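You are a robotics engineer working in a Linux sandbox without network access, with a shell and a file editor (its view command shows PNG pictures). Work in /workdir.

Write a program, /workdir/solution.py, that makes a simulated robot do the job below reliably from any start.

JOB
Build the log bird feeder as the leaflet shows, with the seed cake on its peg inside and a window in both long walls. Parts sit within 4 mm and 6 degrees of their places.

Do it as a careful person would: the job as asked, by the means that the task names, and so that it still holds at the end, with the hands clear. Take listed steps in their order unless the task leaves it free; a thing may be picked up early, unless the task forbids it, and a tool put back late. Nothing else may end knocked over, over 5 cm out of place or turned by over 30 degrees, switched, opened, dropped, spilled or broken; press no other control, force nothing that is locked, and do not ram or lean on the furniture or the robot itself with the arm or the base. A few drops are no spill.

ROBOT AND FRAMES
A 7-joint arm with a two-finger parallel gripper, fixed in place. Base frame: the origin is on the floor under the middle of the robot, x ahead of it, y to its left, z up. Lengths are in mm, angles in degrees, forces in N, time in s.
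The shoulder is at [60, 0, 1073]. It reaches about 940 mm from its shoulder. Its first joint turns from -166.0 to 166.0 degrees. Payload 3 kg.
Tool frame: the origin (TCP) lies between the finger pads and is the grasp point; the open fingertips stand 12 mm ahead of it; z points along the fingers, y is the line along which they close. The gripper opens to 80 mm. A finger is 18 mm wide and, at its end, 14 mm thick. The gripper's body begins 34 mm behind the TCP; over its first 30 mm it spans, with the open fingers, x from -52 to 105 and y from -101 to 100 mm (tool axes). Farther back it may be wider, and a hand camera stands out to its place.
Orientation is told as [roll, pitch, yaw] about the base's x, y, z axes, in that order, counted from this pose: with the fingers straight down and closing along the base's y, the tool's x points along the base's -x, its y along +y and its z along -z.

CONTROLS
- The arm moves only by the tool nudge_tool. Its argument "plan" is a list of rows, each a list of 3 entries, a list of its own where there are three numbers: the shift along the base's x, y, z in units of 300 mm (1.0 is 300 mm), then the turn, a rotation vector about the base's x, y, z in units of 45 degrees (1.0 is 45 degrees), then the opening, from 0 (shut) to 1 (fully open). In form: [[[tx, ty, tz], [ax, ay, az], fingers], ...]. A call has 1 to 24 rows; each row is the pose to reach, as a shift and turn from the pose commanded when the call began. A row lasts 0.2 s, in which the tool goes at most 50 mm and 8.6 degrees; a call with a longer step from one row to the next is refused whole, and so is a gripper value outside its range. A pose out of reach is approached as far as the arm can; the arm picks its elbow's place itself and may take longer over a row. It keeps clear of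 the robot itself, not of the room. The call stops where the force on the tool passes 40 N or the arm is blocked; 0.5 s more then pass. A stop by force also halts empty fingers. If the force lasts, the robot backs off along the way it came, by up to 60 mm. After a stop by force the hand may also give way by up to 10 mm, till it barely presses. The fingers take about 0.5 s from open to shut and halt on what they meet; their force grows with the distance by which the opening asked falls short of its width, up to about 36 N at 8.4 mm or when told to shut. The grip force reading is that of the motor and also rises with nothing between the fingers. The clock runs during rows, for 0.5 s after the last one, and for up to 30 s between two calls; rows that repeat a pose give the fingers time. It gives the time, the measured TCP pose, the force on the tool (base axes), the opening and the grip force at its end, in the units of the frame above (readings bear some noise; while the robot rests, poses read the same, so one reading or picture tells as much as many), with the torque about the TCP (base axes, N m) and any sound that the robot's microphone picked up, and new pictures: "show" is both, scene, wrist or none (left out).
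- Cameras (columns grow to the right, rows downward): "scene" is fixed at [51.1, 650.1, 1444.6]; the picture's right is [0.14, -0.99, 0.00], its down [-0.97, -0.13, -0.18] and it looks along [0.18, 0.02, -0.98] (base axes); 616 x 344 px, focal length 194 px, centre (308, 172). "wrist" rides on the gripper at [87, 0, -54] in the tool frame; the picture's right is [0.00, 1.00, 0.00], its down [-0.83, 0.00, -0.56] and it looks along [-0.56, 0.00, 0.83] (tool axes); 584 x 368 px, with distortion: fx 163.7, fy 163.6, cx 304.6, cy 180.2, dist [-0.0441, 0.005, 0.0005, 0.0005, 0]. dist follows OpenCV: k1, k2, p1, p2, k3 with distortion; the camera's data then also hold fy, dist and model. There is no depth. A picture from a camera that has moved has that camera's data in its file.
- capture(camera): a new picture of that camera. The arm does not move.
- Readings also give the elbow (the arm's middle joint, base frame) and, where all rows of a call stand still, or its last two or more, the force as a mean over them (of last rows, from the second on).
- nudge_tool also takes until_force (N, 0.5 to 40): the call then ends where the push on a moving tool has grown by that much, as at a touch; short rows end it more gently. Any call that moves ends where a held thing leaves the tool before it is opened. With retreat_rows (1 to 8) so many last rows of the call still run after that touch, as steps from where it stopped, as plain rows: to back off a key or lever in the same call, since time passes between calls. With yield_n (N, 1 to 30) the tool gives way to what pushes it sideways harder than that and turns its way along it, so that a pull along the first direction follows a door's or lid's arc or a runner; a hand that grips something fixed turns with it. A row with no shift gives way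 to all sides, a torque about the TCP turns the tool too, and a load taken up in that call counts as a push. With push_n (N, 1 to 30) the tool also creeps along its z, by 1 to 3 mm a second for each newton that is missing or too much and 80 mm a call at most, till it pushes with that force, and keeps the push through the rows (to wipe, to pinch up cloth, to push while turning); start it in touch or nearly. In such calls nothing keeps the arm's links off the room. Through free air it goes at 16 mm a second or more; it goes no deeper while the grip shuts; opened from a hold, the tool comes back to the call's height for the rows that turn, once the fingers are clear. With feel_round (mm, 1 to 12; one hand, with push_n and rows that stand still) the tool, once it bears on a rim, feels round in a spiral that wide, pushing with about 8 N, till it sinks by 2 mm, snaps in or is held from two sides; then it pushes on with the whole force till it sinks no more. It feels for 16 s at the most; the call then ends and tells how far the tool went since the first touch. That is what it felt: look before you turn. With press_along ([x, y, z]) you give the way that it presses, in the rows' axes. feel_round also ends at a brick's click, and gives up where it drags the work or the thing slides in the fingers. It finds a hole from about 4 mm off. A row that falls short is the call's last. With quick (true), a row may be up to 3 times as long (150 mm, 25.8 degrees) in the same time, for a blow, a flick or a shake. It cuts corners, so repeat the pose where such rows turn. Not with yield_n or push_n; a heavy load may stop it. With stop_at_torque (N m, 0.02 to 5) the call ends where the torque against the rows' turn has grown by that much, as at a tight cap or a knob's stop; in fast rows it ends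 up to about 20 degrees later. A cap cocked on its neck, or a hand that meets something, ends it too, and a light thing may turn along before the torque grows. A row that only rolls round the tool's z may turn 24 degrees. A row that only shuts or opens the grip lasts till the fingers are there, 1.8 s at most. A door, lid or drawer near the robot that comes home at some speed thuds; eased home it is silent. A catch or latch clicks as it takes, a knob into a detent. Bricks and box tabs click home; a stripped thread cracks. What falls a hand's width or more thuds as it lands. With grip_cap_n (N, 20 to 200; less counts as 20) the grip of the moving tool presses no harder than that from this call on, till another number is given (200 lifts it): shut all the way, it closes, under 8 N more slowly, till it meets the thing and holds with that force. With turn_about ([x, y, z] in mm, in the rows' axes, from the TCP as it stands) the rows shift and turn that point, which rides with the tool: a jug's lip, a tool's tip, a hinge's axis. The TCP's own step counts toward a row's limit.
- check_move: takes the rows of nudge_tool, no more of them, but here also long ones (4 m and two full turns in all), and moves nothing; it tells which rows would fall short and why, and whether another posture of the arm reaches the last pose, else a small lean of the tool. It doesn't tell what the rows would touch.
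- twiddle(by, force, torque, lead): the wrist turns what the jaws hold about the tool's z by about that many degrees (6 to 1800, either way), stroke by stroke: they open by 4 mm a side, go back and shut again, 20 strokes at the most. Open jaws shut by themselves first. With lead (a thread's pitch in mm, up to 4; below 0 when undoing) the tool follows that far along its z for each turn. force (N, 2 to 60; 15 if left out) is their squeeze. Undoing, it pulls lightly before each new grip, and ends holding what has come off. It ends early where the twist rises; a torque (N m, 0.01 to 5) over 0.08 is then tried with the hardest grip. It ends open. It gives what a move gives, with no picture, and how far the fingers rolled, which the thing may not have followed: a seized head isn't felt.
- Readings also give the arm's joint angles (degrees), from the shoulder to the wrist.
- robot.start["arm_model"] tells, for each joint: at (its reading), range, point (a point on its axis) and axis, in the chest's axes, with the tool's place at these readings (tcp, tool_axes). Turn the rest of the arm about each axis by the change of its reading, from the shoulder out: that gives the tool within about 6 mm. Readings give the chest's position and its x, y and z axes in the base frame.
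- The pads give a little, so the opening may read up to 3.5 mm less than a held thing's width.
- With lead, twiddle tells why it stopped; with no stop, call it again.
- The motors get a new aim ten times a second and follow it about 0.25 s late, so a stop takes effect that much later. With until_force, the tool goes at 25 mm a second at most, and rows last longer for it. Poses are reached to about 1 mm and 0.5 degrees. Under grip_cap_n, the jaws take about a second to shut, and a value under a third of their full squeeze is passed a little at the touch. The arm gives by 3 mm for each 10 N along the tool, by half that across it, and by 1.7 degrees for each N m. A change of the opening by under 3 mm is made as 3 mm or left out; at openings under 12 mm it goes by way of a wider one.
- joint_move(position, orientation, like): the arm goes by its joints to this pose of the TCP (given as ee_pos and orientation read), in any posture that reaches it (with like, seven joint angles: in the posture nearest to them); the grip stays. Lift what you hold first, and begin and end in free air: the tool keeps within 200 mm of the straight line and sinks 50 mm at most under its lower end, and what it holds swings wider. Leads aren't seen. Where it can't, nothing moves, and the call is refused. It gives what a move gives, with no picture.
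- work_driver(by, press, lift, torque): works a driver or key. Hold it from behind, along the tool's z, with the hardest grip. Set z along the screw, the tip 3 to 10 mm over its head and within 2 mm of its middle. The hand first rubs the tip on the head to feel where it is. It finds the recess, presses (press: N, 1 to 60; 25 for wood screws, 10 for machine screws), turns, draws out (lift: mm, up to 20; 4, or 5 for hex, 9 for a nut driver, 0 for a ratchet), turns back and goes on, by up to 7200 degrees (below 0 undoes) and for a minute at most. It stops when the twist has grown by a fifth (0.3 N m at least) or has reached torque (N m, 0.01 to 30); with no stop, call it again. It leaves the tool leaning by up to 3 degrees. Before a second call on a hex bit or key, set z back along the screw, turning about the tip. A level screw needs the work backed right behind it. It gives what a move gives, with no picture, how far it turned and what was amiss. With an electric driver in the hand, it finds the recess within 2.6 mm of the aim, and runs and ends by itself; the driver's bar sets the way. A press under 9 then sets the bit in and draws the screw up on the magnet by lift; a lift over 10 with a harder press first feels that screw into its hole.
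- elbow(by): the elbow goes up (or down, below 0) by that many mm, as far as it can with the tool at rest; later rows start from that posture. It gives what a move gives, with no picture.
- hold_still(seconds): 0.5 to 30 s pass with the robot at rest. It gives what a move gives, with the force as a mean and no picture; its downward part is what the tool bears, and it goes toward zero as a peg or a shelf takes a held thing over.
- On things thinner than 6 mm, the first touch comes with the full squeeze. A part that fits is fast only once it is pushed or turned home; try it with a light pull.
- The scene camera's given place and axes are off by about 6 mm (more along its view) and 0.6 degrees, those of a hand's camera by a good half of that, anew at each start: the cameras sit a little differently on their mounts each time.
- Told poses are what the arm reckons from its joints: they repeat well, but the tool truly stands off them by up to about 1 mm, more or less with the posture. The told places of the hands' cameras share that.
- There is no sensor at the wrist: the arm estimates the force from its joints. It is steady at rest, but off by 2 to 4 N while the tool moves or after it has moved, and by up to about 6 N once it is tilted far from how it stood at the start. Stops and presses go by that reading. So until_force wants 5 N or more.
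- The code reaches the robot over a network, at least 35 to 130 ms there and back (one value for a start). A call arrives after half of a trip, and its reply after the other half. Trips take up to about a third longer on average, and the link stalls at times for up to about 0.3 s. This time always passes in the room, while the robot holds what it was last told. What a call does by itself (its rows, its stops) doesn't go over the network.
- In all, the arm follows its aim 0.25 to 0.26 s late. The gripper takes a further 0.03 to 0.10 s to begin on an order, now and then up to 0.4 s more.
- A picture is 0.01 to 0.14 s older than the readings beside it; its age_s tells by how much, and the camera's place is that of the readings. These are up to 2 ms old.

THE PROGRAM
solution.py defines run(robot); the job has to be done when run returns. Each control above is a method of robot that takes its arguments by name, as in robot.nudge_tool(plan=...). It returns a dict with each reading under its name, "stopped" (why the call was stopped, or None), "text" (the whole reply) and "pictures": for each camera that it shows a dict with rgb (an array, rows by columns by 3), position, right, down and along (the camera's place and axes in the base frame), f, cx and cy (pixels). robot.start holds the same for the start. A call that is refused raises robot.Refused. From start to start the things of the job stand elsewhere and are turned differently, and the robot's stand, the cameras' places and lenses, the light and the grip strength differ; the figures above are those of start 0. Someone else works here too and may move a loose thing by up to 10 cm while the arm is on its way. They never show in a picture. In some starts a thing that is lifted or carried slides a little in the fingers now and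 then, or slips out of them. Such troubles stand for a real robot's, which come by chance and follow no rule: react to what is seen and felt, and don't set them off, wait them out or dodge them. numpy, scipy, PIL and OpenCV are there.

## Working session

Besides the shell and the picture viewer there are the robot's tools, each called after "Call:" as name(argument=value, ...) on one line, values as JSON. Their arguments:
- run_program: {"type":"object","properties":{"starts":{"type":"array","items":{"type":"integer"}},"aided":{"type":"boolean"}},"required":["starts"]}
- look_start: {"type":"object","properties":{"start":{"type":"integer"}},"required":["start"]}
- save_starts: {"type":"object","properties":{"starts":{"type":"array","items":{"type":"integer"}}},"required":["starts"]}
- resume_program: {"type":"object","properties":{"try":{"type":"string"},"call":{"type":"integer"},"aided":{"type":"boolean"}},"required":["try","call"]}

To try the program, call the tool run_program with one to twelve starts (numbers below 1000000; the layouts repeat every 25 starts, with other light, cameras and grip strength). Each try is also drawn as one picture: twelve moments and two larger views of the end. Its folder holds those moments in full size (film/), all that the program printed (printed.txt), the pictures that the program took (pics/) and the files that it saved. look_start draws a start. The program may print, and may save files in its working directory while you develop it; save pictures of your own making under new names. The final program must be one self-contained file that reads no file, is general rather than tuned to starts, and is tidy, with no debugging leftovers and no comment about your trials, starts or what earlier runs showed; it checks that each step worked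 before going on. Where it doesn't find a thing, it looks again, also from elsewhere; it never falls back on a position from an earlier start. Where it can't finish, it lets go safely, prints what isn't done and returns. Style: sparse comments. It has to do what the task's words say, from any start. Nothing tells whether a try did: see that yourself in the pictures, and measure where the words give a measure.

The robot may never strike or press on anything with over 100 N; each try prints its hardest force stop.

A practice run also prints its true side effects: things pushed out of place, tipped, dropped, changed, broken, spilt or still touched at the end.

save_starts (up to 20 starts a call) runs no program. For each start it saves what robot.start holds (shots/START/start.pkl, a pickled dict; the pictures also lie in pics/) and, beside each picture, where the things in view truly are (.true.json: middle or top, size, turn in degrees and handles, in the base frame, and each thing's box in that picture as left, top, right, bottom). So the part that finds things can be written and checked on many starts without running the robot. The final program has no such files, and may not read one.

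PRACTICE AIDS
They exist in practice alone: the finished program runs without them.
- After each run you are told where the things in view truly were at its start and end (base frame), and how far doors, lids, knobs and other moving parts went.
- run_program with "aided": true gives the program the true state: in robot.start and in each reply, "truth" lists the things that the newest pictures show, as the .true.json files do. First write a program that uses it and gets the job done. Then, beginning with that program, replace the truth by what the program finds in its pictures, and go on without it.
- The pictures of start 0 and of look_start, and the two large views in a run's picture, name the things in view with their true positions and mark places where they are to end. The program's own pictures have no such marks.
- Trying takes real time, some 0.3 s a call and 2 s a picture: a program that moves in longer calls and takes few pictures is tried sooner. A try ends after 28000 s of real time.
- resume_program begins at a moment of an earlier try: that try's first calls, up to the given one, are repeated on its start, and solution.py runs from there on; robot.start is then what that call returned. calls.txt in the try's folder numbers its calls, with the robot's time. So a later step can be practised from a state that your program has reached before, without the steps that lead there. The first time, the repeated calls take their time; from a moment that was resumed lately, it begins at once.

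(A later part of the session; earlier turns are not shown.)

```bash
cd /workdir; cat src/c_plan.py src/d_arm.py
```

```text
# ---------------------------------------------------------------- the leaflet's steps

def roof_slot(side, raised=0):
    """A roof half on its pegs; with its eave raised by some degrees it rests on its upper edge."""
    return turn(Z, side) @ shift(45 + raised / 8, 0, 113.6 + 0.73 * raised) @ turn(Z, -90) @ turn(X, raised - SLOPE) @ shift(0, 14.6, -3.25)


def across(height):
    return [shift(x, 0, height) @ turn(Z, 90) for x in (58, -58)]


def lengthwise(height):
    return [shift(0, y, height) for y in (44, -44)]


# Each step has a kind, its places on the floor and the step that it rests on.
STEPS = [("cake", [shift(0, 0, 15)], None), ("short log", across(16.2), None), ("notch-up log", lengthwise(28.5), 1),
         ("short log", across(40.7), 2), ("notch-down log", lengthwise(53), 3), ("short log", across(65.2), 4),
         ("perch", [shift(0, -88, 15)], None), ("gable", lengthwise(77.5), 5), ("ridge", [shift(0, 0, 106) @ turn(Z, 90)], 7),
         ("roof half", [roof_slot(0), roof_slot(180)], 7)]

# Where each kind is pinched (y, width), how far from its middle it rests, and how deep it is lowered into its seat.
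Build = namedtuple("Build", "y width span depth")
BUILD = {"cake": Build(0, 49.6, 0, 20), "short log": Build(0, 18, 44, 6), "notch-up log": Build(0, 18, 58, 6),
         "notch-down log": Build(0, 18, 58, 6), "perch": Build(0, 9.6, 40, 12), "gable": Build(0, 18, 58, 6),
         "ridge": Build(0, 13.6, 44, 21), "roof half": Build(17, 11.3, 44, 22)}


def variants(kind):
    """The ways to bring a part into its slot, as poses in the slot's frame with their costs."""
    if kind == "roof half":
        return [(inv(roof_slot(0)) @ roof_slot(0, raised), raised / 2) for raised in (0, 6, 12)]
    return [(turn(Z, angle), 0) for angle in range(0, 360, 15 if kind == "cake" else 180)]


# ---------------------------------------------------------------- planning

SHOULDER = np.array([60, 0, 1073])
DOWN = turn(Y, 180)
FINGER = Shape((0, finger_solids(0)[:2])).skin
BODY = Shape((0, [box((-32, 32), (-102, 102), (-100, -34)) + [plane((d * 12, 0, 10), (d * 22, 0, -34)) for d in (1, -1)],
                  box((-53, 0), (-40, 40), (-100, -58)), box((0, 80), (-16, 16), (-100, -58)),
                  box((68, 116), (-18, 18), (-95, -42))]), spacing=6).skin
WRIST = Shape((0, [cone(0, 0, (-260, -100), 60, sides=8)]), spacing=30).skin
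SET_ASIDE = 15.0
Grasp = namedtuple("Grasp", "cost part tool opening")


def hand_points(opening):
    finger = FINGER + opening / 2 * Y
    return np.vstack([BODY[BODY[:, 2] > -90], WRIST, finger, finger * (1, -1, 1)]).astype(np.float32)


def twist(poses):
    """The hand's yaw against the line from the shoulder, in the range that the wrist turns through."""
    return wrap(heading(-poses[..., :2, 0].T) - heading((poses[..., :3, 3] - SHOULDER).T) - 45) + 45


def strain(poses):
    """How awkward each tool pose is for the arm; infinite where it is out of reach."""
    axis = poses[:, :3, 2]
    back = SHOULDER - (poses[:, :3, 3] - 207 * axis)
    along = (back * axis).sum(1)
    stretch, wrung = np.hypot(along, norm(back - along[:, None] * axis) - 88), abs(twist(poses) - 45)
    cost = np.maximum(abs(stretch - 460) - 220, 0) / 10 + np.maximum(wrung - 100, 0) / 25
    return np.where((stretch > 190) & (stretch < 710) & (wrung < 157) & (axis[:, 2] < -0.6), cost, np.inf)


class Relief:
    """The heights of everything on the table around a spot."""

    def __init__(self, clouds, table, centre, extent=300, cell=1.0):
        self.low, self.cell, self.widened = np.float32(centre[:2] - extent), cell, {}
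        self.heights = np.full((int(2 * extent / cell),) * 2, table, np.float32)
        points = np.vstack(clouds)
        points = points[(abs(points[:, :2] - centre[:2]) < extent - cell).all(1)]
        np.maximum.at(self.heights, self.index(points), np.float32(points[:, 2]))

    def index(self, points):
        cells = np.clip((points[..., :2] - self.low) / self.cell, 0, len(self.heights) - 1).astype(np.int32)
        return cells[..., 0], cells[..., 1]

    def room(self, poses, points, margin):
        """How far the points, carried by each pose, stay above the things widened by the margin."""
        if margin not in self.widened:
            x, y = np.meshgrid(*[np.arange(-(margin // self.cell), margin // self.cell + 1) * self.cell] * 2)
            self.widened[margin] = cv2.dilate(self.heights, np.uint8(np.hypot(x, y) <= margin))
        poses = np.float32(poses)
        world = np.float32(points) @ poses[:, :3, :3].transpose(0, 2, 1) + poses[:, None, :3, 3]
        return (world[..., 2] - self.widened[margin][self.index(world)]).min(1)

    def crowding(self, poses, opening, least=1.5):
        """A cost for how near the hand comes to things; infinite where it would touch."""
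        cost, points = strain(poses), hand_points(opening)
        for margin, price in ((least, np.inf), (3, 3), (6, 1)):
            open_ = np.nonzero(np.isfinite(cost))[0]
            cost[open_[self.room(poses[open_], points, margin) < margin - 0.1]] += price
        return cost


@functools.cache
def grips(kind):
    """Tool poses in the part's frame, cheapest first, with costs, openings and whether they do for building."""
    shape, build = SHAPES[kind], BUILD[kind]
    reach = shape.high[0] - 8 if build.span else 0
    pad = np.array(list(itertools.product(np.linspace(-7.5, 7.5, 6), [0], np.linspace(-4.5, 10.5, 6))))
    options = []
    for x, z, pitch in itertools.product(np.arange(-(reach // 9), reach // 9 + 1) * 9, np.arange(14, shape.high[2] + 9, 3),
                                         (0, 10, -10, 20, -20, 30, -30, 40, -40)):
        pose = shift(x, build.y, z) @ turn(Y, pitch) @ DOWN
        touching = (shape.distance(apply(pose, pad) + (build.width / 2 - 1) * Y) < 0).mean()
        for roll in (0, 8, -8, 15, -15, 22, -22) if touching > 0.24 else ():
            steady = roll == 0 and abs(pitch) <= 20 and abs(x) <= 0.66 * build.span
            cost = 4 * (1 - touching) + 25 * max(0.38 - touching, 0) + (x / 35) ** 2 + (pitch / 14) ** 2 + abs(roll) / 2
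            tilted = pose @ turn(X, roll)
            poses = [spin @ tilted for spin, _ in variants(kind)] if kind == "cake" else [tilted, tilted @ turn(Z, 180)]
            options += [(cost, option, build.width + 6 + 0.6 * abs(roll), steady) for option in poses]
    return [np.array(column) for column in zip(*sorted(options, key=lambda option: option[0]))]


class Scene:
    """What is known of the table: the house so far (its floor first), the loose parts and what else is in the way."""

    def __init__(self, table, floor, fixtures, ground):
        self.table, self.house, self.fixtures, self.ground = table, [floor], fixtures, ground
        self.loose, self.failed = [], []

    @property
    def floor(self):
        return self.house[0]

    def relief(self, parts, centre, **size):
        return Relief([p.skin for p in parts + self.fixtures] + [self.ground.clutter], self.table, centre, **size)

    def others(self, part):
        return [p for p in self.house + self.loose if p is not part]

    def planned(self, first, last):
        return [Part(kind, self.floor.pose @ slot) for kind, slots, _ in STEPS[first:last] for slot in slots]

    def doubt(self, poses):
        """A cost for tool poses like those that the hand has failed at."""
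        return sum(6.0 * (norm(poses[:, :3, 3] - pose[:3, 3]) < 20) * ((poses[:, :3, :3] * pose[:3, :3]).sum((1, 2)) > 2.992)
                   for pose in self.failed)

    def seat_costs(self, site, kind, slots, tools):
        """The cost of building with each grasp, by slot and variant."""
        cost = lambda poses: site.crowding(poses, BUILD[kind].width + 3, 1) + self.doubt(poses)
        return np.array([[price + cost(self.floor.pose @ slot @ variant @ tools) for variant, price in variants(kind)] for slot in slots])

    def grasp(self, part, obstacles, slots=()):
        """The best grasp of the part; one that doesn't let it be built into a slot costs SET_ASIDE more."""
        costs, poses, openings, steady = grips(part.kind)
        around, itself = self.relief(obstacles, part.middle), Relief([part.skin], self.table, part.middle, 200)
        site = self.relief(obstacles, self.floor.middle) if slots else None
        costs = costs + SET_ASIDE * ~steady + 1e3 * np.isinf(strain(part.pose @ poses)) + self.doubt(part.pose @ poses)
        order = np.argsort(costs, kind="stable")
        best = Grasp(np.inf, part, None, None)
        for chunk in np.array_split(order, len(order) // 60 + 1):
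            if costs[chunk[0]] >= min(best.cost, 1e3):
                break
            for opening in np.unique(openings[chunk]):
                chosen = chunk[openings[chunk] == opening]
                chosen = chosen[itself.room(part.pose @ poses[chosen], hand_points(opening), 1.5) > 1]
                total = costs[chosen] + around.crowding(part.pose @ poses[chosen], opening)
                if site:
                    fit_for = np.nonzero(steady[chosen] & (total < best.cost))[0]
                    total[fit_for] += self.seat_costs(site, part.kind, slots, poses[chosen[fit_for]]).min((0, 1)).clip(max=SET_ASIDE)
                if len(total) and total.min() < best.cost:
                    best = Grasp(total.min(), part, poses[chosen[total.argmin()]], opening)
        for wider in (8, 8) if best.tool is not None else ():
            if around.room(part.pose @ best.tool[None], hand_points(best.opening + wider), 3)[0] > 1:
                best = best._replace(opening=best.opening + wider)
        return best

    def seat_for(self, part, held, slots):
        """The index of the slot, and the variant, that suit this hold; None if there is no such."""
        tool = inv(held)
        if abs(tool[0, 3]) > 0.66 * BUILD[part.kind].span + 8 or tool[2, 2] > -0.88:
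            return None
        costs = self.seat_costs(self.relief(self.others(part), self.floor.middle), part.kind, slots, tool[None])[..., 0]
        slot, variant = np.unravel_index(costs.argmin(), costs.shape)
        return (slot, variants(part.kind)[variant][0]) if costs.min() < SET_ASIDE else None

    def next_grasp(self, part, slots=(), avoid=()):
        """A grasp of the part or, if it is hemmed in, of a loose part that has to go first."""
        direct = self.grasp(part, self.others(part), slots)
        if direct.tool is not None or len(avoid) > 1:
            return direct
        neighbours = [p for p in part.near(self.loose) if p not in avoid]
        groups = [[p] for p in neighbours] + [list(pair) for pair in itertools.combinations(neighbours, 2)]
        if np.isfinite(self.grasp(part, self.house).cost):
            for group in sorted(groups, key=lambda g: sum(norm(p.middle - part.middle) for p in g))[:12]:
                if np.isfinite(self.grasp(part, [p for p in self.others(part) if p not in group]).cost):
                    first = self.next_grasp(group[0], (), avoid + (part,))
                    if first.tool is not None:
                        return first._replace(cost=first.cost + 2 * SET_ASIDE)
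        return direct

    def endangered(self, step, spared):
        """A loose part that the hand could hardly get at once this step is built."""
        coming = self.planned(step, step + 1)
        for part in self.floor.near(self.loose, 60):
            if part is not spared:
                later = [p for p in part.near(self.loose) if turn_of(p.kind, step) >= turn_of(part.kind, step) and p is not spared]
                if self.grasp(part, self.house + coming + later).cost > self.grasp(part, self.house + later).cost + 8:
                    return part
        return None

    def free_spot(self, part, held, step):
        """A pose on the bare mat where the held part can be put down, and picked up well when its turn comes."""
        centre = self.floor.middle
        now = self.relief(self.others(part), centre, extent=800, cell=4.0)
        later = self.relief(self.others(part) + self.planned(step, turn_of(part.kind, step, last=True) + 1), centre, extent=800, cell=4.0)
        places = self.ground.mosaic.points[::2, ::2][self.ground.mat[::2, ::2]]
        places = places[abs(norm(places[:, :2] - SHOULDER[:2]) - 560) < 200]
        upright = shift(*-part.shape.middle[:2])
        poses = np.tile([turn(Z, yaw) @ upright for yaw in range(0, 360, 15)], (len(places), 1, 1))
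        poses[:, :3, 3] += np.repeat(places, 24, axis=0)
        costs = norm(poses[:, :2, 3] - part.pose[:2, 3]) / 60 + abs(wrap(heading(poses[:, :2, 0].T) - heading(part.pose[:, 0]))) / 90
        costs += strain(poses @ inv(held)) + self.doubt(poses @ inv(held))
        outline = part.shape.skin[::len(part.shape.skin) // 60] * (1, 1, 0) + Z
        usual = grips(part.kind)[1][grips(part.kind)[3]][:4]
        for margin in (32, 24, 12):
            for chunk in np.array_split(poses[np.argsort(costs)[:np.isfinite(costs).sum()]], 200):
                chunk = chunk[self.ground.holds(outline @ chunk[:, :3, :3].transpose(0, 2, 1) + chunk[:, None, :3, 3])]
                chunk = chunk[later.room(chunk, outline, margin) > 0]
                chunk = chunk[now.room(chunk @ inv(held), hand_points(BUILD[part.kind].width + 8), 8) > 0]
                easy = [(strain(chunk @ grip) < 2) & (later.room(chunk @ grip, hand_points(BUILD[part.kind].width + 10), 12) > 1)
                        for grip in usual]
                for pose in chunk[np.any(easy, axis=0)]:
                    return pose
        return None


def turn_of(kind, step, last=False):
    """The next step, or the last, that takes a part of this kind."""
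    return ([k for k in range(step, len(STEPS)) if STEPS[k][0] == kind] or [step])[-last]


# ---------------------------------------------------------------- the arm

OVERVIEW = SHOULDER[2] - 8


def polar(pose):
    roll, pitch, _ = Rotation.from_matrix((pose @ DOWN)[:3, :3]).as_euler("xyz", degrees=True)
    offset = pose[:3, 3] - SHOULDER
    return np.array([norm(offset[:2]), heading(offset), pose[2, 3], twist(pose), pitch, roll])


def from_polar(radius, azimuth, height, yaw=0, pitch=0, roll=0):
    return (shift(*SHOULDER[:2], height) @ turn(Z, azimuth) @ shift(radius)
            @ turn(Z, yaw) @ turn(Y, pitch) @ turn(X, roll) @ DOWN)


def arc(start, goal, pull=0):
    """Poses a row apart on a way round the shoulder, pulled towards it in the middle."""
    a, b = polar(start), polar(goal)

    def poses(count):
        steps = [a + (b - a) * t - (pull * np.sin(np.pi * t), 0, 0, 0, 0, 0) for t in np.linspace(0, 1, count + 1)]
        return np.array([from_polar(max(step[0], min(a[0], b[0], 360)), *step[1:]) for step in steps])

    return poses(int(10.5 * max(rows_between(*pair) for pair in itertools.pairwise(poses(10)))) + 1)


def rows_between(start, goal, pace=45):
    step, rotvec = gap(start, goal)
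    return max(norm(step) / pace, norm(rotvec) / 8)


def upright_posture(pose):
    """Roughly the joint angles that reach the pose with the elbow on top."""
    radius, azimuth, height, yaw = polar(pose)[:4]
    upper, fore, wrist = 326.6, 392.8, np.array([radius - 88, height + 207 - SHOULDER[2]])
    angle = lambda a, b, opposite: np.degrees(np.arccos(np.clip((a * a + b * b - opposite ** 2) / (2 * a * b), -1, 1)))
    lean, bend = 75.4 - heading(wrist) - angle(upper, norm(wrist), fore), 206.8 - angle(upper, fore, norm(wrist))
    return [float(a) for a in (azimuth, lean, 0, bend, 0, 180 - lean - bend, -yaw)]


class Arm:
    """Keeps track of the commanded pose; poses are those that the hand camera's place implies."""

    def __init__(self, robot):
        self.robot, self.mount, self.offset, self.opening = robot, np.eye(4), np.zeros(3), 80.0
        self.read(robot.start)
        self.aim = self.pose.copy()

    def read(self, reply):
        roll, pitch, yaw = reply["orientation"]
        self.pose = shift(*self.offset + reply["ee_pos"]) @ turn(Z, yaw) @ turn(Y, pitch) @ turn(X, roll) @ DOWN
        self.width, self.squeeze = reply["width"], reply["finger_force"]
        self.stopped, self.swivel = reply["stopped"], abs(reply["joint angles"][2])

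    def run(self, poses, **options):
        """One call through these poses; False if it was stopped or fell short."""
        plan = [[(step / 300).tolist(), (rotvec / 45).tolist(), self.opening / 80]
                for step, rotvec in (gap(self.aim, pose) for pose in poses)]
        self.read(self.robot.nudge_tool(plan=plan, **options))
        line, swing = gap(self.aim, poses[-1])
        miss, tilt = gap(poses[-1], self.pose)
        arrived = not self.stopped and norm(miss) < 5 and norm(tilt) < 3
        if self.stopped and "until_force" in options and norm(line) > 0.5:
            share = np.clip(1 + miss @ line / (line @ line), 0, 1)
            self.aim = moved(self.aim, share * line, share * swing)
        else:
            self.aim = poses[-1] if arrived else self.pose.copy()
        return arrived

    def move(self, *goals, pace=45.0, **options):
        poses = []
        for start, goal in zip((self.aim,) + goals, goals):
            step, rotvec = gap(start, goal)
            count = int(rows_between(start, goal, pace)) + 1
            poses += [moved(start, step * k / count, rotvec * k / count) for k in range(1, count + 1)]
        return all(self.run(poses[k:k + 24], **options) for k in range(0, len(poses), 24))

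    def rise(self, height, **options):
        return self.move(moved(self.aim, height * Z), **options)

    def straighten(self):
        """Brings the elbow back on top, high over the table."""
        self.rise(OVERVIEW - self.aim[2, 3])
        angles = Rotation.from_matrix((self.aim @ DOWN)[:3, :3]).as_euler("xyz", degrees=True)
        with contextlib.suppress(self.robot.Refused):
            self.read(self.robot.joint_move(position=(self.aim[:3, 3] - self.offset).tolist(), orientation=angles.tolist(),
                                            like=upright_posture(self.aim)))
            self.aim = self.pose.copy()

    def grip(self, opening):
        self.opening = min(opening, 80.0)
        if not self.run([self.aim] * 3):
            self.run([self.aim] * 2)

    def look(self):
        view = View(self.robot.capture(camera="wrist")["pictures"]["wrist"], self.pose, self.width, self.mount)
        change = view.tool[:3, 3] - self.pose[:3, 3]
        self.offset, self.aim, self.pose = self.offset + change, moved(self.aim, change), view.tool
        return view
```

```bash
cd /workdir; cat src/e_build.py
```

```text
# ---------------------------------------------------------------- the job

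FAMILIES = [(["roof half"], 2), (["cake"], 1), (["ridge"], 1), (["perch"], 1),
            (["notch-up log", "notch-down log", "gable"], 6), (["short log"], 6)]
LOW, HIGH = np.array([-500, -700]), np.array([1100, 1100])
FOUND = 0.3
SOFT_GRIP = 42.7  # the opening that presses the cake with about 4 N


class Stuck(Exception):
    pass


def family_of(kind):
    return next(kinds for kinds, _ in FAMILIES if kind in kinds)


def upright(kinds):
    return [(kind, 0) for kind in kinds]


class Builder:
    def __init__(self, robot):
        self.arm = Arm(robot)
        self.scene = self.mat = None
        self.carried = self.held = None

    # ---- getting about

    def route(self, goal):
        """A way over everything, as low as it can be, to a pose in free air."""
        arm, points = self.arm, hand_points(max(self.arm.opening, self.arm.width))[::2]
        if self.carried:
            points = np.vstack([points, apply(self.held, self.carried.shape.skin[::4])])
        relief = self.scene.relief(self.scene.others(self.carried), (arm.aim[:3, 3] + goal[:3, 3]) / 2, extent=800, cell=4.0)
        options = []
        for pull in (0, 40, 100, 200):
            path = arc(arm.aim, goal, pull)
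            clear = (path[:, 2, 3] - relief.room(path, points, 20)).max() + 14
            path[:, 2, 3] = np.linspace(max(arm.aim[2, 3], clear), max(goal[2, 3], clear), len(path))
            options.append((clear + pull / 4 + 100 * np.isinf(strain(path)).sum(), path))
        path = min(options, key=lambda option: option[0])[1]
        lift = [path[0]] * 2 if path[0, 2, 3] > arm.aim[2, 3] + 1 else []
        drop = [path[-1], goal] if path[-1, 2, 3] > goal[2, 3] + 1 else []
        return *lift, *path[1:], *drop

    def travel(self, goal):
        arm = self.arm
        if arm.move(*self.route(goal)):
            return True
        if arm.stopped:
            return False
        arm.straighten()
        return arm.move(*self.route(goal))

    def look_at(self, point, height, yaw=0, pitch=0):
        """A picture from about this height over the point, from further back or up where there is no room."""
        offset = point - SHOULDER
        relief = self.scene.relief(self.scene.others(self.carried), point, extent=500, cell=4.0)
        for back in range(0, 400, 20):
            pose = from_polar(max(norm(offset[:2]) - back, 360), heading(offset), self.scene.table, yaw, pitch) @ shift(-40, 0, -height)
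            pose[2, 3] += max(20 - relief.room(pose[None], hand_points(80), 20)[0], 0)
            if strain(pose[None])[0] < 4:
                break
        self.arm.opening = self.arm.opening if self.carried else 80.0
        self.travel(pose)
        return self.arm.look()

    def swing(self, radius, azimuth):
        arm = self.arm
        for _ in range(2):
            if arm.move(*arc(moved(arm.aim, (OVERVIEW - arm.aim[2, 3]) * Z), from_polar(radius, azimuth, OVERVIEW))):
                return
            arm.straighten()
        raise Stuck("the arm could not look round")

    def sweep(self, radius, azimuths):
        views, now = [], polar(self.arm.aim)[1]
        for azimuth in sorted(azimuths, reverse=abs(now - max(azimuths)) < abs(now - min(azimuths))):
            self.swing(radius, azimuth)
            views.append(self.arm.look())
        return views

    # ---- finding things

    def find_floor(self):
        """Looks over the table from above; returns the pictures."""
        views = []
        for radius, azimuths in ((400, range(-30, 91, 24)), (560, range(-75, 102, 22))):
            views += self.sweep(radius, azimuths)
            locate_camera(views)
            table, self.mat = find_table(views, LOW, HIGH)
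            for floor in detect(upright(["floor"]), 1, views, LOW, HIGH, table, self.mat, least=0.15):
                facing = heading(floor.middle - SHOULDER)
                self.swing(400, facing + 9)
                self.arm.straighten()
                views += self.sweep(620, np.linspace(facing - 45, min(facing + 63, 104), 7))
                fixtures = find_leaflet(views, LOW, HIGH, table, self.mat, facing)
                self.scene = Scene(table, floor, fixtures, Ground(views, LOW, HIGH, table, self.mat, [floor] + fixtures))
                return views
        raise Stuck("the feeder's floor was not found")

    def measure_floor(self, far):
        """Fits the floor, the table's height and the camera's mount to close pictures, and returns these."""
        scene, guess = self.scene, self.arm.mount.copy()
        for rise, least in ((0, 0.6), (-6, 0.56), (6, 0.52), (-3, 0.48), (3, 0.44)):
            centre, table, self.arm.mount[:] = scene.floor.middle, scene.table + rise, guess
            close = [self.look_at(centre, *how) for how in ((190, 0, 0), (130, -80, 0), (150, 0, -22), (120, 0, 18), (130, 100, 0))]
            for floor in detect(upright(["floor"]), 1, close[:1], centre[:2] - 250, centre[:2] + 250, table, self.mat, least=0.05):
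                views = close + nearest_views(far, floor.middle, 3)
                table = calibrate([floor], views, table, (10, 10, 8, 6, 5, 4), 200)
                table = calibrate([floor], views, table, (5, 4, 3, 2, 2, 1.5, 1.5))
                scene.floor.pose = floor.pose
                if evidence(floor, close, [], self.mat) > least:
                    scene.table = table
                    return close
        raise Stuck("the feeder's floor could not be measured")

    def survey(self):
        views = self.find_floor()
        scene, close = self.scene, self.measure_floor(views)
        scene.fixtures = find_leaflet(views, LOW, HIGH, scene.table, self.mat, heading(scene.floor.middle - SHOULDER))
        views += close
        for kinds, count in FAMILIES:
            scene.loose += detect(upright(kinds), count + 1, views, LOW, HIGH, scene.table, self.mat, scene.others(None), 0.25)
        for part in sorted(scene.loose, key=lambda p: heading(p.middle - SHOULDER)):
            if not any(norm(v.eye - part.middle) < 270 for v in nearest_views(views, part.middle, 1)):
                views.append(self.look_at(part.middle, 150))
        for k, part in enumerate(scene.loose):
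            scene.loose[k] = identify(part, upright(family_of(part.kind)), views, scene.others(part), scene.table, self.mat)
        scene.loose = [part for kinds, count in FAMILIES for part in
                       sorted((p for p in scene.loose if p.kind in kinds and p.score > FOUND), key=lambda p: -p.score)[:count]]
        scene.table = calibrate(scene.others(None), views, scene.table, (2, 1.5, 1.5, 1.2))
        if self.missing():
            self.search(scene.floor.middle)
        scene.ground = Ground(views, LOW, HIGH, scene.table, self.mat, scene.others(None) + scene.fixtures)

    def missing(self):
        have = [p.kind for p in self.scene.others(None)]
        lacking = [(kinds, count - sum(kind in kinds for kind in have)) for kinds, count in FAMILIES]
        return [(kinds, count) for kinds, count in lacking if count > 0]

    def search(self, around):
        """Looks for the parts that are not where they were thought to be, ever further round."""
        scene, views, facing = self.scene, [], heading(self.scene.floor.middle - SHOULDER)
        for height, yaw, spread in ((190, 0, 220), (230, 70, 320), (0, 0, 1000)):
            if height:
                views.append(self.look_at(around, height, yaw))
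                self.review(views[-1], 260)
            else:
                views += self.sweep(540, np.linspace(facing - 50, min(facing + 70, 100), 7))
            low, high = np.maximum(around[:2] - spread, LOW), np.minimum(around[:2] + spread, HIGH)
            for kinds, count in self.missing():
                scene.loose += detect(upright(kinds), count, views, low, high, scene.table, self.mat, scene.others(None), FOUND + 0.1)
            if not self.missing():
                return

    def still_there(self, part, view):
        """Refits a loose part to the picture; False if it isn't there."""
        trial = settle(Part(part.kind, part.pose), [view], self.scene.others(part), self.mat)
        if trial.score > FOUND:
            part.pose, part.score = trial.pose, trial.score
        return trial.score > FOUND

    def review(self, view, radius):
        """Forgets the loose parts that should show well in this picture and don't."""
        scene, gone = self.scene, []
        for part in [p for p in scene.loose if p is not self.carried and norm(p.middle - view.eye) < radius]:
            others, spots = scene.others(part), part.skin[::40]
            if len(view.sees(spots, part.near(others))) > 0.7 * len(spots) and view.eye[2] - scene.table > 0.5 * norm(part.middle - view.eye):
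                if evidence(part, [view], others, self.mat) < FOUND and not self.still_there(part, view):
                    gone.append(part)
        scene.loose = [p for p in scene.loose if p not in gone]
        return gone

    def track_house(self, view):
        house = self.scene.house
        level = shift(z=self.scene.table - self.scene.floor.pose[2, 3])
        for part in house:
            part.pose = level @ part.pose
        others = self.scene.floor.near(self.scene.loose)
        fit(house, [view], others, (6, 4, 2.5, 1.5), (3, 3, 0.3, 1e-3, 1e-3, 2))

    def track_held(self, view):
        part, tool, trials = self.carried, view.tool, []
        others = part.near(self.scene.others(part))
        kind, slack = ("pinched cake", (0.3, 1, 1, 1, 1, 0.01)) if part.kind == "cake" else (part.kind, (4, 1, 4, 1, 4, 1))
        for dx, dz, pitch in itertools.product((0, 7, -7), (0, 6), (0, 9, -9)):
            trial = Part(kind, tool @ shift(dx, 0, dz) @ turn(Y, pitch) @ self.held)
            fit([trial], [view], others, (10, 7, 4, 3, 2, 1.5), slack, tool[:3, :3])
            trial.score = evidence(trial, [view], others, self.mat)
            trials.append(trial)
            if trial.score > FOUND + 0.1:
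                break
        best = max(trials, key=lambda p: p.score + 0.08 * (p is trials[0]))
        part.pose, part.score, self.held = best.pose, best.score, inv(tool) @ best.pose

    def slot_pose(self, step, slot, view):
        """Where the slot is, going by the parts that it rests on."""
        scene = self.scene
        supports = [p for p in scene.house if p.step is not None and p.step == STEPS[step][2]]
        if not supports:
            return scene.floor.pose @ slot
        for part in supports:
            fit([part], [view], scene.others(part), (2, 1.5, 1.2), (0.15, 0.15, 0.02, 1e-3, 0.02, 0.1), part.pose[:3, :3])
        nominal = np.array([apply(p.slot, X * apply(inv(p.slot), slot[:3, 3])[0]) for p in supports])
        actual = np.array([apply(p.pose @ inv(p.slot), point) for p, point in zip(supports, nominal)])
        yaw = heading(actual[1] - actual[0]) - heading(nominal[1] - nominal[0])
        return shift(*actual.mean(0)) @ turn(Z, yaw) @ shift(*-nominal.mean(0)) @ slot

    # ---- handling

    def pick(self, grasp):
        """Takes the part up; False if it has to be planned anew."""
        arm, scene, part = self.arm, self.scene, grasp.part
        arm.opening, planned = grasp.opening, part.pose @ grasp.tool
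        if not self.travel(moved(planned, 55 * Z)):
            return self.back_off(planned, part.middle)
        view = arm.look()
        if not self.still_there(part, view):
            scene.loose.remove(part)
        gone = self.review(view, 230) if part in scene.loose else [part]
        if gone:
            self.search(gone[0].middle)
            return False
        goal = part.pose @ grasp.tool
        if rows_between(planned, goal, 12) > 0.5:
            return False
        if not (arm.move(moved(goal, 40 * Z)) and arm.move(goal, pace=5, until_force=10)):
            return self.back_off(planned, part.middle)
        if part.kind == "cake":
            arm.grip(54)
            arm.grip(SOFT_GRIP)
            part.pose = part.pose @ turn(Z, heading(-grasp.tool[:, 0]))
        else:
            arm.grip(0)
        if not self.gripped(part, 0.3 * abs(polar(goal)[5])):
            arm.grip(grasp.opening)
            return self.back_off(planned, part.middle)
        self.carried, self.held = part, inv(arm.pose) @ part.pose
        self.held[1, 3] -= apply(self.held, (0, BUILD[part.kind].y, 14))[1] if abs(grasp.tool[2, 1]) < 0.05 else 0
        arm.rise(30, pace=12)
        return self.holding()

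    def back_off(self, pose, around):
        """After a failed approach: notes the pose, gets clear and looks at what lies around."""
        self.scene.failed.append(pose)
        self.arm.rise(50)
        if self.review(self.look_at(around, 170), 280):
            self.search(around)
        return False

    def gripped(self, part, slack=0.0):
        if part.kind == "cake":
            return self.arm.squeeze > 0.8
        return abs(self.arm.width - BUILD[part.kind].width + 0.7) < 2.5 + slack

    def holding(self):
        """Whether the part is still in the fingers; if not, it is looked for."""
        part = self.carried
        if self.gripped(part, 4):
            return True
        self.carried = None
        self.scene.loose.remove(part)
        self.arm.rise(40)
        self.search(apply(self.arm.pose @ self.held, part.shape.middle))
        return False

    def carry(self, pose, height):
        """Brings the held part to this height over a pose; False if it didn't get there."""
        arrived = self.travel(moved(pose @ inv(self.held), height * Z))
        if self.holding() and not arrived:
            self.scene.failed.append(pose @ inv(self.held))
            self.arm.rise(30)
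        return arrived and self.carried is not None

    def let_go(self):
        arm, part = self.arm, self.carried
        part.pose, self.carried = arm.pose @ self.held, None
        arm.grip(BUILD[part.kind].width + 4)
        arm.move(arm.aim @ shift(z=-18), moved(arm.aim @ shift(z=-18), 32 * Z), pace=12)

    def set_aside(self, step):
        arm, part = self.arm, self.carried
        self.track_held(arm.look())
        spot = self.scene.free_spot(part, self.held, step)
        if spot is None:
            raise Stuck(f"there is no room to put the {part.kind} down")
        if not self.carry(spot, 20):
            return
        self.track_held(arm.look())
        arm.move(moved(spot @ inv(self.held), 8 * Z))
        arm.move(moved(spot @ inv(self.held), -4 * Z), pace=2, until_force=7)
        self.let_go()
        part.pose = spot
        self.still_there(part, arm.look())

    def insert(self, seat):
        """Lowers the held part; where it catches, slides it in widening rings under a light push."""
        arm, spot = self.arm, (0, 0, 0)

        def at(height, x, y, yaw):
            return moved(seat @ shift(x, y) @ turn(Z, yaw), height * Z) @ inv(self.held)

        def height():
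            return (inv(seat) @ arm.pose @ self.held)[2, 3] / seat[2, 2]

        for _ in range(4):
            arm.move(at(-2, *spot), pace=2, until_force=8)
            level = height()
            if level < 2.2:
                return True
            for radius in (0.7, 1.3, 1.9, 2.5):
                ring = [(radius * np.cos(a), radius * np.sin(a), 0.2 * radius * np.sin(3 * a))
                        for a in np.linspace(0, 2 * np.pi, int(6 + 4 * radius))]
                arm.run([at(level - 1.4, *point) for point in ring])
                if height() < level - 0.8:
                    spot = ring[-1]
                    break
            else:
                return False
        return False

    def build_in(self, step, slots, index, variant):
        arm, scene, part = self.arm, self.scene, self.carried
        slot, depth = slots[index], BUILD[part.kind].depth
        seat = scene.floor.pose @ slot @ variant
        if not self.carry(seat, depth + 14):
            return
        for _ in range(3):
            view = arm.look()
            self.track_held(view)
            self.track_house(view)
            seat = self.slot_pose(step, slot, view) @ variant
            arm.move(moved(seat @ inv(self.held), (depth + 3) * Z), pace=6)
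            if self.insert(seat):
                break
            arm.move(moved(seat @ inv(self.held), (depth + 10) * Z), pace=4)
            if not self.holding():
                return
        else:
            scene.failed.append(seat @ inv(self.held))
            return
        square = scene.floor.pose @ slot @ variant @ inv(self.held)
        square[2, 3] = arm.pose[2, 3] + 0.3
        arm.move(square, pace=1.5)
        self.let_go()
        view = arm.look()
        self.track_house(view)
        slot = slot if part.kind == "roof half" else slot @ variant
        if self.seated(part, self.slot_pose(step, slot, view), view):
            part.step, part.slot = step, slot
            scene.loose.remove(part)
            scene.house.append(part)
            del slots[index]
        if arm.swivel > 25:
            arm.straighten()

    def seated(self, part, pose, view):
        others, trials = self.scene.others(part), []
        for height, pitch in ((0, 0), (6, 0), (3, 3), (3, -3)):
            trial = Part(part.kind, moved(pose, height * Z) @ turn(Y, pitch))
            fit([trial], [view], others, (5, 3, 2, 1.5), (2, 2, 2, 1, 2, 1), pose[:3, :3])
            trial.score = evidence(trial, [view], others, self.mat)
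            trials.append(trial)
        best = max(trials, key=lambda p: p.score + 0.03 * (p is trials[0]))
        part.pose, part.score = best.pose, best.score
        step, rotvec = gap(pose, best.pose)
        if best.score > FOUND and norm(step) < 3 and norm(rotvec[:2]) < 2.5:
            part.pose = moved(pose, step * (1, 1, 0), rotvec * Z)
            return True
        return False

    def choose(self, step, slots):
        """The next grasp, and whether its part is to be built in rather than moved out of the way."""
        scene, kind = self.scene, STEPS[step][0]
        if not any(p.kind == kind for p in scene.loose):
            self.search(scene.floor.middle)
        parts = [p for p in scene.loose if p.kind == kind]
        if not parts:
            raise Stuck(f"no {kind} was found")
        grasps = [scene.grasp(p, scene.others(p), slots) for p in parts]
        if all(g.tool is None for g in grasps):
            grasps = [scene.next_grasp(p, slots) for p in parts]
        grasp = min(grasps, key=lambda g: g.cost + norm(g.part.middle - scene.floor.middle) / 80)
        if grasp.tool is None:
            raise Stuck(f"the hand can't get at a {kind}")
        urgent = scene.endangered(step, grasp.part)
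        rescue = scene.next_grasp(urgent) if urgent else None
        return (rescue, False) if rescue and rescue.tool is not None else (grasp, grasp.part.kind == kind)

    def do_step(self, step):
        slots, wanted = list(STEPS[step][1]), False
        for _ in range(20):
            if not self.carried:
                grasp, wanted = self.choose(step, slots)
                if not self.pick(grasp):
                    continue
            seat = self.scene.seat_for(self.carried, self.held, slots) if wanted else None
            if seat:
                self.build_in(step, slots, *seat)
            else:
                self.set_aside(step)
            if not slots:
                return
        raise Stuck(f"the {STEPS[step][0]} would not go in")

    def build(self):
        for step in range(len(STEPS)):
            self.do_step(step)
        self.look_at(self.scene.floor.middle, 290)


def run(robot):
    builder = Builder(robot)
    try:
        builder.survey()
        builder.build()
    except Stuck as reason:
        print("Not finished:", reason)
```

```bash
cd /workdir; cat w/dev.py w/hooks.py; cat w/sum.sh w/show.py w/pics.py w/calls.py w/replay.py w/views.py w/base.py
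```

```text
# ======== development harness (not part of the final program)
import sys, types, pickle, time, glob, os, traceback
np.set_printoptions(precision=2, suppress=True, linewidth=220)
_m = types.ModuleType("sol"); _m.__dict__.update(globals()); sys.modules["sol"] = _m
for _c in list(globals().values()):
    if isinstance(_c, type) and _c.__module__ == __name__: _c.__module__ = "sol"
_log = open("log.txt", "w"); _S = types.SimpleNamespace(calls=0, pics=0, t=0, b=None, rec=[], t0=time.time(), tag="", replies=[])
def L(*a): print("%4d %4.0f %4.0f" % (_S.calls, _S.t, time.time() - _S.t0), *a, file=_log, flush=True)
def V6(a, b): d = inv(a) @ b; return np.concatenate(gap(np.eye(4), d))
def GD(t):
    r = Rotation.from_matrix((t @ DOWN)[:3, :3]).as_euler("xyz", degrees=True)
    return "x%.0f z%.0f p%.0f r%.0f" % (t[0, 3], t[2, 3], r[1], r[0])
def strip(o): return {**o, "pictures": {c: {**p, "rgb": None} for c, p in o.get("pictures", {}).items()}}
class Proxy:
    def __init__(s, r): s.r = r; s.start = r.start; s.Refused = r.Refused
    def __getattr__(s, n):
        f = getattr(s.r, n)
        def g(**k):
            o = f(**k); _S.calls += 1; _S.t = o.get("t", _S.t)
            if n == "capture": _S.pics += 1
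            if o.get("stopped") and "as much as was asked" not in o["stopped"]: L("STOP", o["stopped"], o["ee_pos"], o["wrist_force"], o["width"])
            for key in o:
                if "sound" in key or "hear" in key: L("SOUND", o[key])
            if n != "capture": _S.last = o
            _S.replies.append((n, k, strip(o)))
            return o
        return g
def _wrap(cls, name, before=None, after=None):
    f = getattr(cls, name)
    def g(s, *a, **k):
        c = before(s, *a, **k) if before else None
        r = f(s, *a, **k)
        if after: after(s, c, r, *a, **k)
        return r
    setattr(cls, name, g)
def _rec(tag, b, view, part=None):
    _S.rec.append(dict(tag=tag, pic=view.n, tool=view.tool, width=view.w, mount=view.mount.copy(), mat=b.mat, table=b.scene.table,
                       parts=[(p.kind, p.pose.copy(), "me" if p is part else "house" if p in b.scene.house else "loose") for p in b.scene.others(None)]))
def _look(s, c, v): v.n, v.w = _S.pics, s.width
_wrap(Arm, "look", None, _look)
def _checkpoint(b, step):
    st = dict(scene=b.scene, mat=b.mat, arm={k: v for k, v in b.arm.__dict__.items() if k != "robot"}, step=step, calls=_S.calls, t=_S.t)
    pickle.dump(st, open(f"cp_{step}.pkl", "wb")); pickle.dump(_S.rec, open("rec.pkl", "wb")); L("=== STEP", step, STEPS[step][0] if step < len(STEPS) else "end")
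exec(open("/workdir/w/hooks.py").read())
_run = run
def run(robot):
    robot = Proxy(robot); _S.t = robot.start["t"]
    try:
        if robot.start["t"] > 1:
            folder, step = open("/workdir/resume.txt").read().split()
            st = pickle.load(open(f"/workdir/runs/{folder}/cp_{step}.pkl", "rb"))
            def survey(b):
                b.scene, b.mat = st["scene"], st["mat"]; b.arm.__dict__.update(st["arm"]); _S.calls = st["calls"]
            Builder.survey = survey
            do = Builder.do_step
            Builder.do_step = lambda b, k: None if k < st["step"] else do(b, k)
        _run(robot)
    except Exception:
        L(traceback.format_exc()); raise
    finally:
        pickle.dump((strip(robot.start), _S.replies), open("replies.pkl", "wb")); pickle.dump(_S.rec, open("rec.pkl", "wb")); L("END pics", _S.pics)
        print("real %.0f s, %d pictures" % (time.time() - _S.t0, _S.pics))
_wrap(Builder, "do_step", lambda b, k: _checkpoint(b, k))
_wrap(Builder, "survey", None, lambda b, c, r: L("survey z %.2f" % b.scene.table, V6(np.eye(4), b.arm.mount), "floor", b.scene.floor.middle, "%.1f" % heading(b.scene.floor.pose[:, 0]), " ".join("%s:%.0f" % (p.kind[:7], 100 * p.score) for p in b.scene.loose)))
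_wrap(Builder, "pick", lambda b, g: L("pick", g.part.kind, g.part.middle.round(), "c%.1f" % g.cost, GD(g.tool), "open %.0f" % g.opening), lambda b, c, r, g: r or L("  PICK FAILED", b.arm.width))
_wrap(Builder, "still_there", lambda b, p, v: p.pose, lambda b, c, r, p, v: (L("  there", r, p.kind, "%.2f" % p.score, V6(c, p.pose)), _rec("there", b, v, p)))
_wrap(Builder, "track_held", lambda b, v: b.held, lambda b, c, r, v: (L("  held %.2f" % b.carried.score, V6(c, b.held), "w", b.arm.width), _rec("held", b, v, b.carried)))
_wrap(Builder, "track_house", lambda b, v: b.scene.floor.pose, lambda b, c, r, v: L("  house", V6(c, b.scene.floor.pose)))
_wrap(Builder, "slot_pose", None, lambda b, c, r, k, s, v: (L("  slot", V6(b.scene.floor.pose @ s, r)), _rec("slot", b, v, b.carried)))
_wrap(Builder, "seated", None, lambda b, c, r, p, pose, v: (L("  seated" if r else "  NOT SEATED", "%.2f" % p.score, V6(pose, p.pose)), _rec("seated", b, v, p)))
_wrap(Builder, "set_aside", lambda b, k: L("  SET ASIDE"))
_wrap(Builder, "search", lambda b, a: (L("  SEARCH", b.missing(), a), list(b.scene.loose))[1], lambda b, c, r, a: L("  SEARCHED", [(p.kind, p.middle, round(p.score, 2), p.pose[2, :3]) for p in b.scene.loose if p not in c], "missing", b.missing()))
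_wrap(Builder, "review", None, lambda b, c, r, v, k: r and (L("  GONE", [(p.kind, p.middle) for p in r]), _rec("gone", b, v)))
_wrap(Builder, "back_off", lambda b, p, a: L("  BACK OFF", V6(p, b.arm.pose), b.arm.width))
def _ins(b, seat): _S.seat = seat; _S.b = b; L("  insert from", V6(seat, b.arm.pose @ b.held))
def _ins2(b, c, r, seat): _S.seat = None; L("  inserted" if r else "  INSERT FAILED")
_wrap(Builder, "insert", _ins, _ins2)
_S.seat = None
def _run2(a, c, r, poses, **k):
    if _S.seat is not None: L("    ", "down" if k else "ring", V6(_S.seat, a.pose @ _S.b.held), _S.last["wrist_force"])
_wrap(Arm, "run", None, _run2)
_wrap(Arm, "grip", None, lambda a, c, r, o, **k: o or L("  grip", a.width, _S.last["finger_force"]))
_wrap(Arm, "straighten", lambda a: _S.last["joint angles"], lambda a, c, r: L("  straighten", c, _S.last["joint angles"]))
_wrap(Builder, "travel", None, lambda b, c, r, g: r or L("  TRAVEL FAILED", polar(g), polar(b.arm.pose), _S.last["joint angles"], [_S.last[k] for k in _S.last if "reach" in k]))
_wrap(Builder, "look_at", None, lambda b, c, r, *a: None)
_wrap(Builder, "track_held", lambda b, v: b.held, lambda b, c, r, v: (abs(V6(c, b.held)).max() > 2.5 or b.carried.score < 0.4) and L("  SLID", b.carried.kind, "%.2f" % b.carried.score, V6(c, b.held)))
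#!/bin/bash
# sum.sh RUN: the notable lines of each try
for d in /workdir/runs/$1_*; do echo "## $(basename $d) $(grep '=== STEP' $d/log.txt | tail -1 | cut -c1-40) rings $(grep -c ' ring ' $d/log.txt) | $(tail -1 $d/log.txt)"; grep -E 'STOP|FAILED|NOT SEATED|ASIDE|SEARCH|GONE|BACK OFF|SOUND|False|Error|SLID|DRAG|ROLL|CHECK|MOVED' $d/log.txt | sed 's/; the commanded pose is now the measured one//' | cut -c1-${W:-190} | head -${H:-14}; done
"""show.py RUN i j ... : overlays of recorded fits (no indices: list them)"""
from base import *
import sys
def records(run):
    folder=glob.glob(f'/workdir/runs/{run}*')[0]
    rec=pickle.load(open(folder+'/rec.pkl','rb')); start,replies=pickle.load(open(folder+'/replies.pkl','rb'))
    caps=[o['pictures']['wrist'] for n,k,o in replies if n=='capture']
    pics=sorted(glob.glob(folder+'/pics/*_wrist.png'),key=lambda f:int(os.path.basename(f).split('_')[0]))[-len(caps):]
    def get(i):
        r=rec[i]; p=dict(caps[r['pic']-1]); p['rgb']=cv2.imread(pics[r['pic']-1])[:,:,::-1].copy()
        return r,View(p,r['tool'],r['width'],r['mount']),[Part(k,q) for k,q,_ in r['parts']]
    return rec,get
if __name__=='__main__':
    rec,get=records(sys.argv[1])
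    if len(sys.argv)==2: print(' | '.join('%d %s %s'%(i,r['tag'],''.join(k[:7] for k,_,w in r['parts'] if w=='me')) for i,r in enumerate(rec)))
    else:
        K=float(os.environ.get('K',2)); crop=tuple(map(int,os.environ.get('C','20,300,140,470').split(','))); ims=[]
        for i in map(int,sys.argv[2:]):
            r,v,P=get(i); ims.append(overlay(v,P if not os.environ.get('RAW') else [],K,crop))
        sheet(ims,min(len(ims),int(os.environ.get('N',2))),'/workdir/w/a.png')
"""pics.py RUN call call ... : crops of the pictures taken at these calls"""
from base import *
import sys
ims=[]
a,b,c,d=map(int,os.environ.get('C','100,330,190,420').split(','));K=float(os.environ.get('K',2))
for arg in sys.argv[1:]:
    if '_' in arg:
        folder=glob.glob(f'/workdir/runs/{arg}*')[0]; st,R=pickle.load(open(folder+'/replies.pkl','rb'))
        caps=[i+1 for i,(n,k,o) in enumerate(R) if n=='capture']
        pics=sorted(glob.glob(folder+'/pics/*_wrist.png'),key=lambda f:int(os.path.basename(f).split('_')[0]))[-len(caps):]; continue
    i=int(np.argmin([abs(x-int(arg)) for x in caps]))
    im=cv2.resize(cv2.imread(pics[i])[a:b,c:d,::-1],None,fx=K,fy=K,interpolation=cv2.INTER_CUBIC).copy()
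    cv2.putText(im,'%s %d'%(folder[-3:],caps[i]),(4,14),0,0.5,(255,255,0),1); ims.append(im)
sheet(ims,min(len(ims),int(os.environ.get('N',3))),'/workdir/w/a.png')
import sys,pickle,glob,numpy as np
f=glob.glob(f'/workdir/runs/{sys.argv[1]}*')[0]; st,R=pickle.load(open(f+'/replies.pkl','rb'))
for i in range(int(sys.argv[2]),min(int(sys.argv[3]),len(R))+1):
    n,k,o=R[i-1]
    if n=='capture': print(i,'cap'); continue
    p=k.get('plan'); print(i,n[:5],len(p) if p else '', 'ask %.1f'%(p[-1][2]*80) if p else '', np.round(np.array(p[-1][0])*300,1) if p else '', '->',o.get('t'),o.get('ee_pos'),'w',o.get('width'),'f',o.get('finger_force'),o.get('wrist_force'),(o.get('stopped') or '')[:45])
"""replay.py FOLDER [ncalls]: runs the current dev solution against a run's recorded replies."""
import sys,pickle,glob,os,cv2,runpy,cProfile,pstats
folder=glob.glob(f'/workdir/runs/{sys.argv[1]}*')[0]; most=int(sys.argv[2]) if len(sys.argv)>2 else 1e9
start,replies=pickle.load(open(folder+'/replies.pkl','rb'))
pics=[f for f in sorted(glob.glob(folder+'/pics/*_wrist.png'),key=lambda f:int(os.path.basename(f).split('_')[0]))][1:]
class End(BaseException): pass
class R:
    Refused=type('Refused',(Exception,),{}); start=start; n=0; k=0
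    def __getattr__(s,name):
        def f(**k):
            if s.n>=min(len(replies),most) or replies[s.n][0]!=name: raise End(s.n,name)
            o=replies[s.n][2]; s.n+=1
            if name=='capture': o={**o,'pictures':{'wrist':{**o['pictures']['wrist'],'rgb':cv2.imread(pics[s.k])[:,:,::-1].copy()}}}; s.k+=1
            return o
        return f
d='/tmp/rp'+sys.argv[1]; os.makedirs(d,exist_ok=True); os.chdir(d)
pr=cProfile.Profile(); pr.enable()
try: runpy.run_path('/workdir/solution.py')['run'](R())
except End as e: print('end',e)
pr.disable()
if os.environ.get('P'): pstats.Stats(pr).sort_stats('cumtime').print_stats('solution',25)
import resource; print('MB',resource.getrusage(0).ru_maxrss/1024); print(open('log.txt').read()[:int(os.environ.get('L',1500))])
from base import *
def allviews(run):
    folder=glob.glob(f'/workdir/runs/{run}*')[0]
    start,replies=pickle.load(open(folder+'/replies.pkl','rb'))
    pics=sorted(glob.glob(folder+'/pics/*_wrist.png'),key=lambda f:int(os.path.basename(f).split('_')[0]))
    ncap=sum(n=='capture' for n,k,o in replies); pics=pics[-ncap:]
    mount=np.eye(4); out=[]; last=start
    for n,k,o in replies:
        if n=='capture':
            p=dict(o['pictures']['wrist']); p['rgb']=cv2.imread(pics[len(out)])[:,:,::-1].copy()
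            out.append(View(p,tool(last),last['width'],mount))
        else: last=o
    return out
def oldviews(s):
    start,shots=load(s); mount=np.eye(4)
    return [View(p,tool(r),r['width'],mount) for r,p in shots]
import json,time,glob,pickle,os
exec(''.join(open(f).read() for f in sorted(glob.glob('/workdir/src/[a-y]_*.py'))))
np.set_printoptions(precision=2,suppress=True,linewidth=200)
def tool(r): return shift(*r['ee_pos'])@turn(Z,r['orientation'][2])@turn(Y,r['orientation'][1])@turn(X,r['orientation'][0])@turn(Y,180)
def truth(s):
    th={}
    for c in ['scene','wrist']:
        f=f'/workdir/shots/{s}/pics/000_{c}.true.json'
        if os.path.exists(f):
            for t in json.load(open(f))['things']: th[(t['name'],tuple(t['centre']))]=t
    out=[]
    for t in th.values():
        k={'feeder floor':'floor','seed cake':'cake'}.get(t['name'],t['name']);P=shift(*t['centre'][:2],740)@turn(Z,t['yaw'])
        if k=='floor':P=P@shift(0,15,0)
        if k=='roof half':P=P@turn(Z,-90)
        if k=='window log':k='notch-down log' if t['tilt']>90 else 'notch-up log'
        out.append(Part(k,P))
    return out
def load(s): return pickle.load(open(glob.glob(f'/workdir/runs/00[89]_start{s}/shots.pkl')[0],'rb'))
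def sheet(ims,nc,fn):
    ims=list(ims)
    while len(ims)%nc: ims.append(np.zeros_like(ims[0]))
    cv2.imwrite(fn,np.vstack([np.hstack(ims[i:i+nc]) for i in range(0,len(ims),nc)])[:,:,::-1])
def overlay(v,parts,k=2,crop=(0,300,100,510),col=(0,255,255)):
    a,b,c,d=crop;im=cv2.resize((v.image[a:b,c:d]//64).astype(np.uint8),None,fx=k,fy=k,interpolation=cv2.INTER_CUBIC)
    for p in parts:
        for u in v.project(apply(p.pose,p.shape.points[visible_edges(p,v,parts)])):
            cv2.circle(im,(int(round((u[0]-c+.5)*k-.5)),int(round((u[1]-a+.5)*k-.5))),1 if k>2 else 0,col,-1)
    return im
def detected(s):
    D,z,mat,M=pickle.load(open(f'/workdir/w/det{s}.pkl','rb'));P=[]
    for k,p,sc in D:
        if k=='window log':
            k='notch-up log'
            if p[2,2]<0:k='notch-down log';p=p@shift(0,0,24)@turn(X,180)
        q=Part(k,p);q.score=sc;P.append(q)
    out=[]
    for ks,n in [(['floor'],1),(['roof half'],2),(['cake'],1),(['ridge'],1),(['perch'],1),(['notch-up log','notch-down log','gable'],6),(['short log'],6)]:
        out+=[p for p in P if p.kind in ks][:n]
    return out,z,mat,M
```

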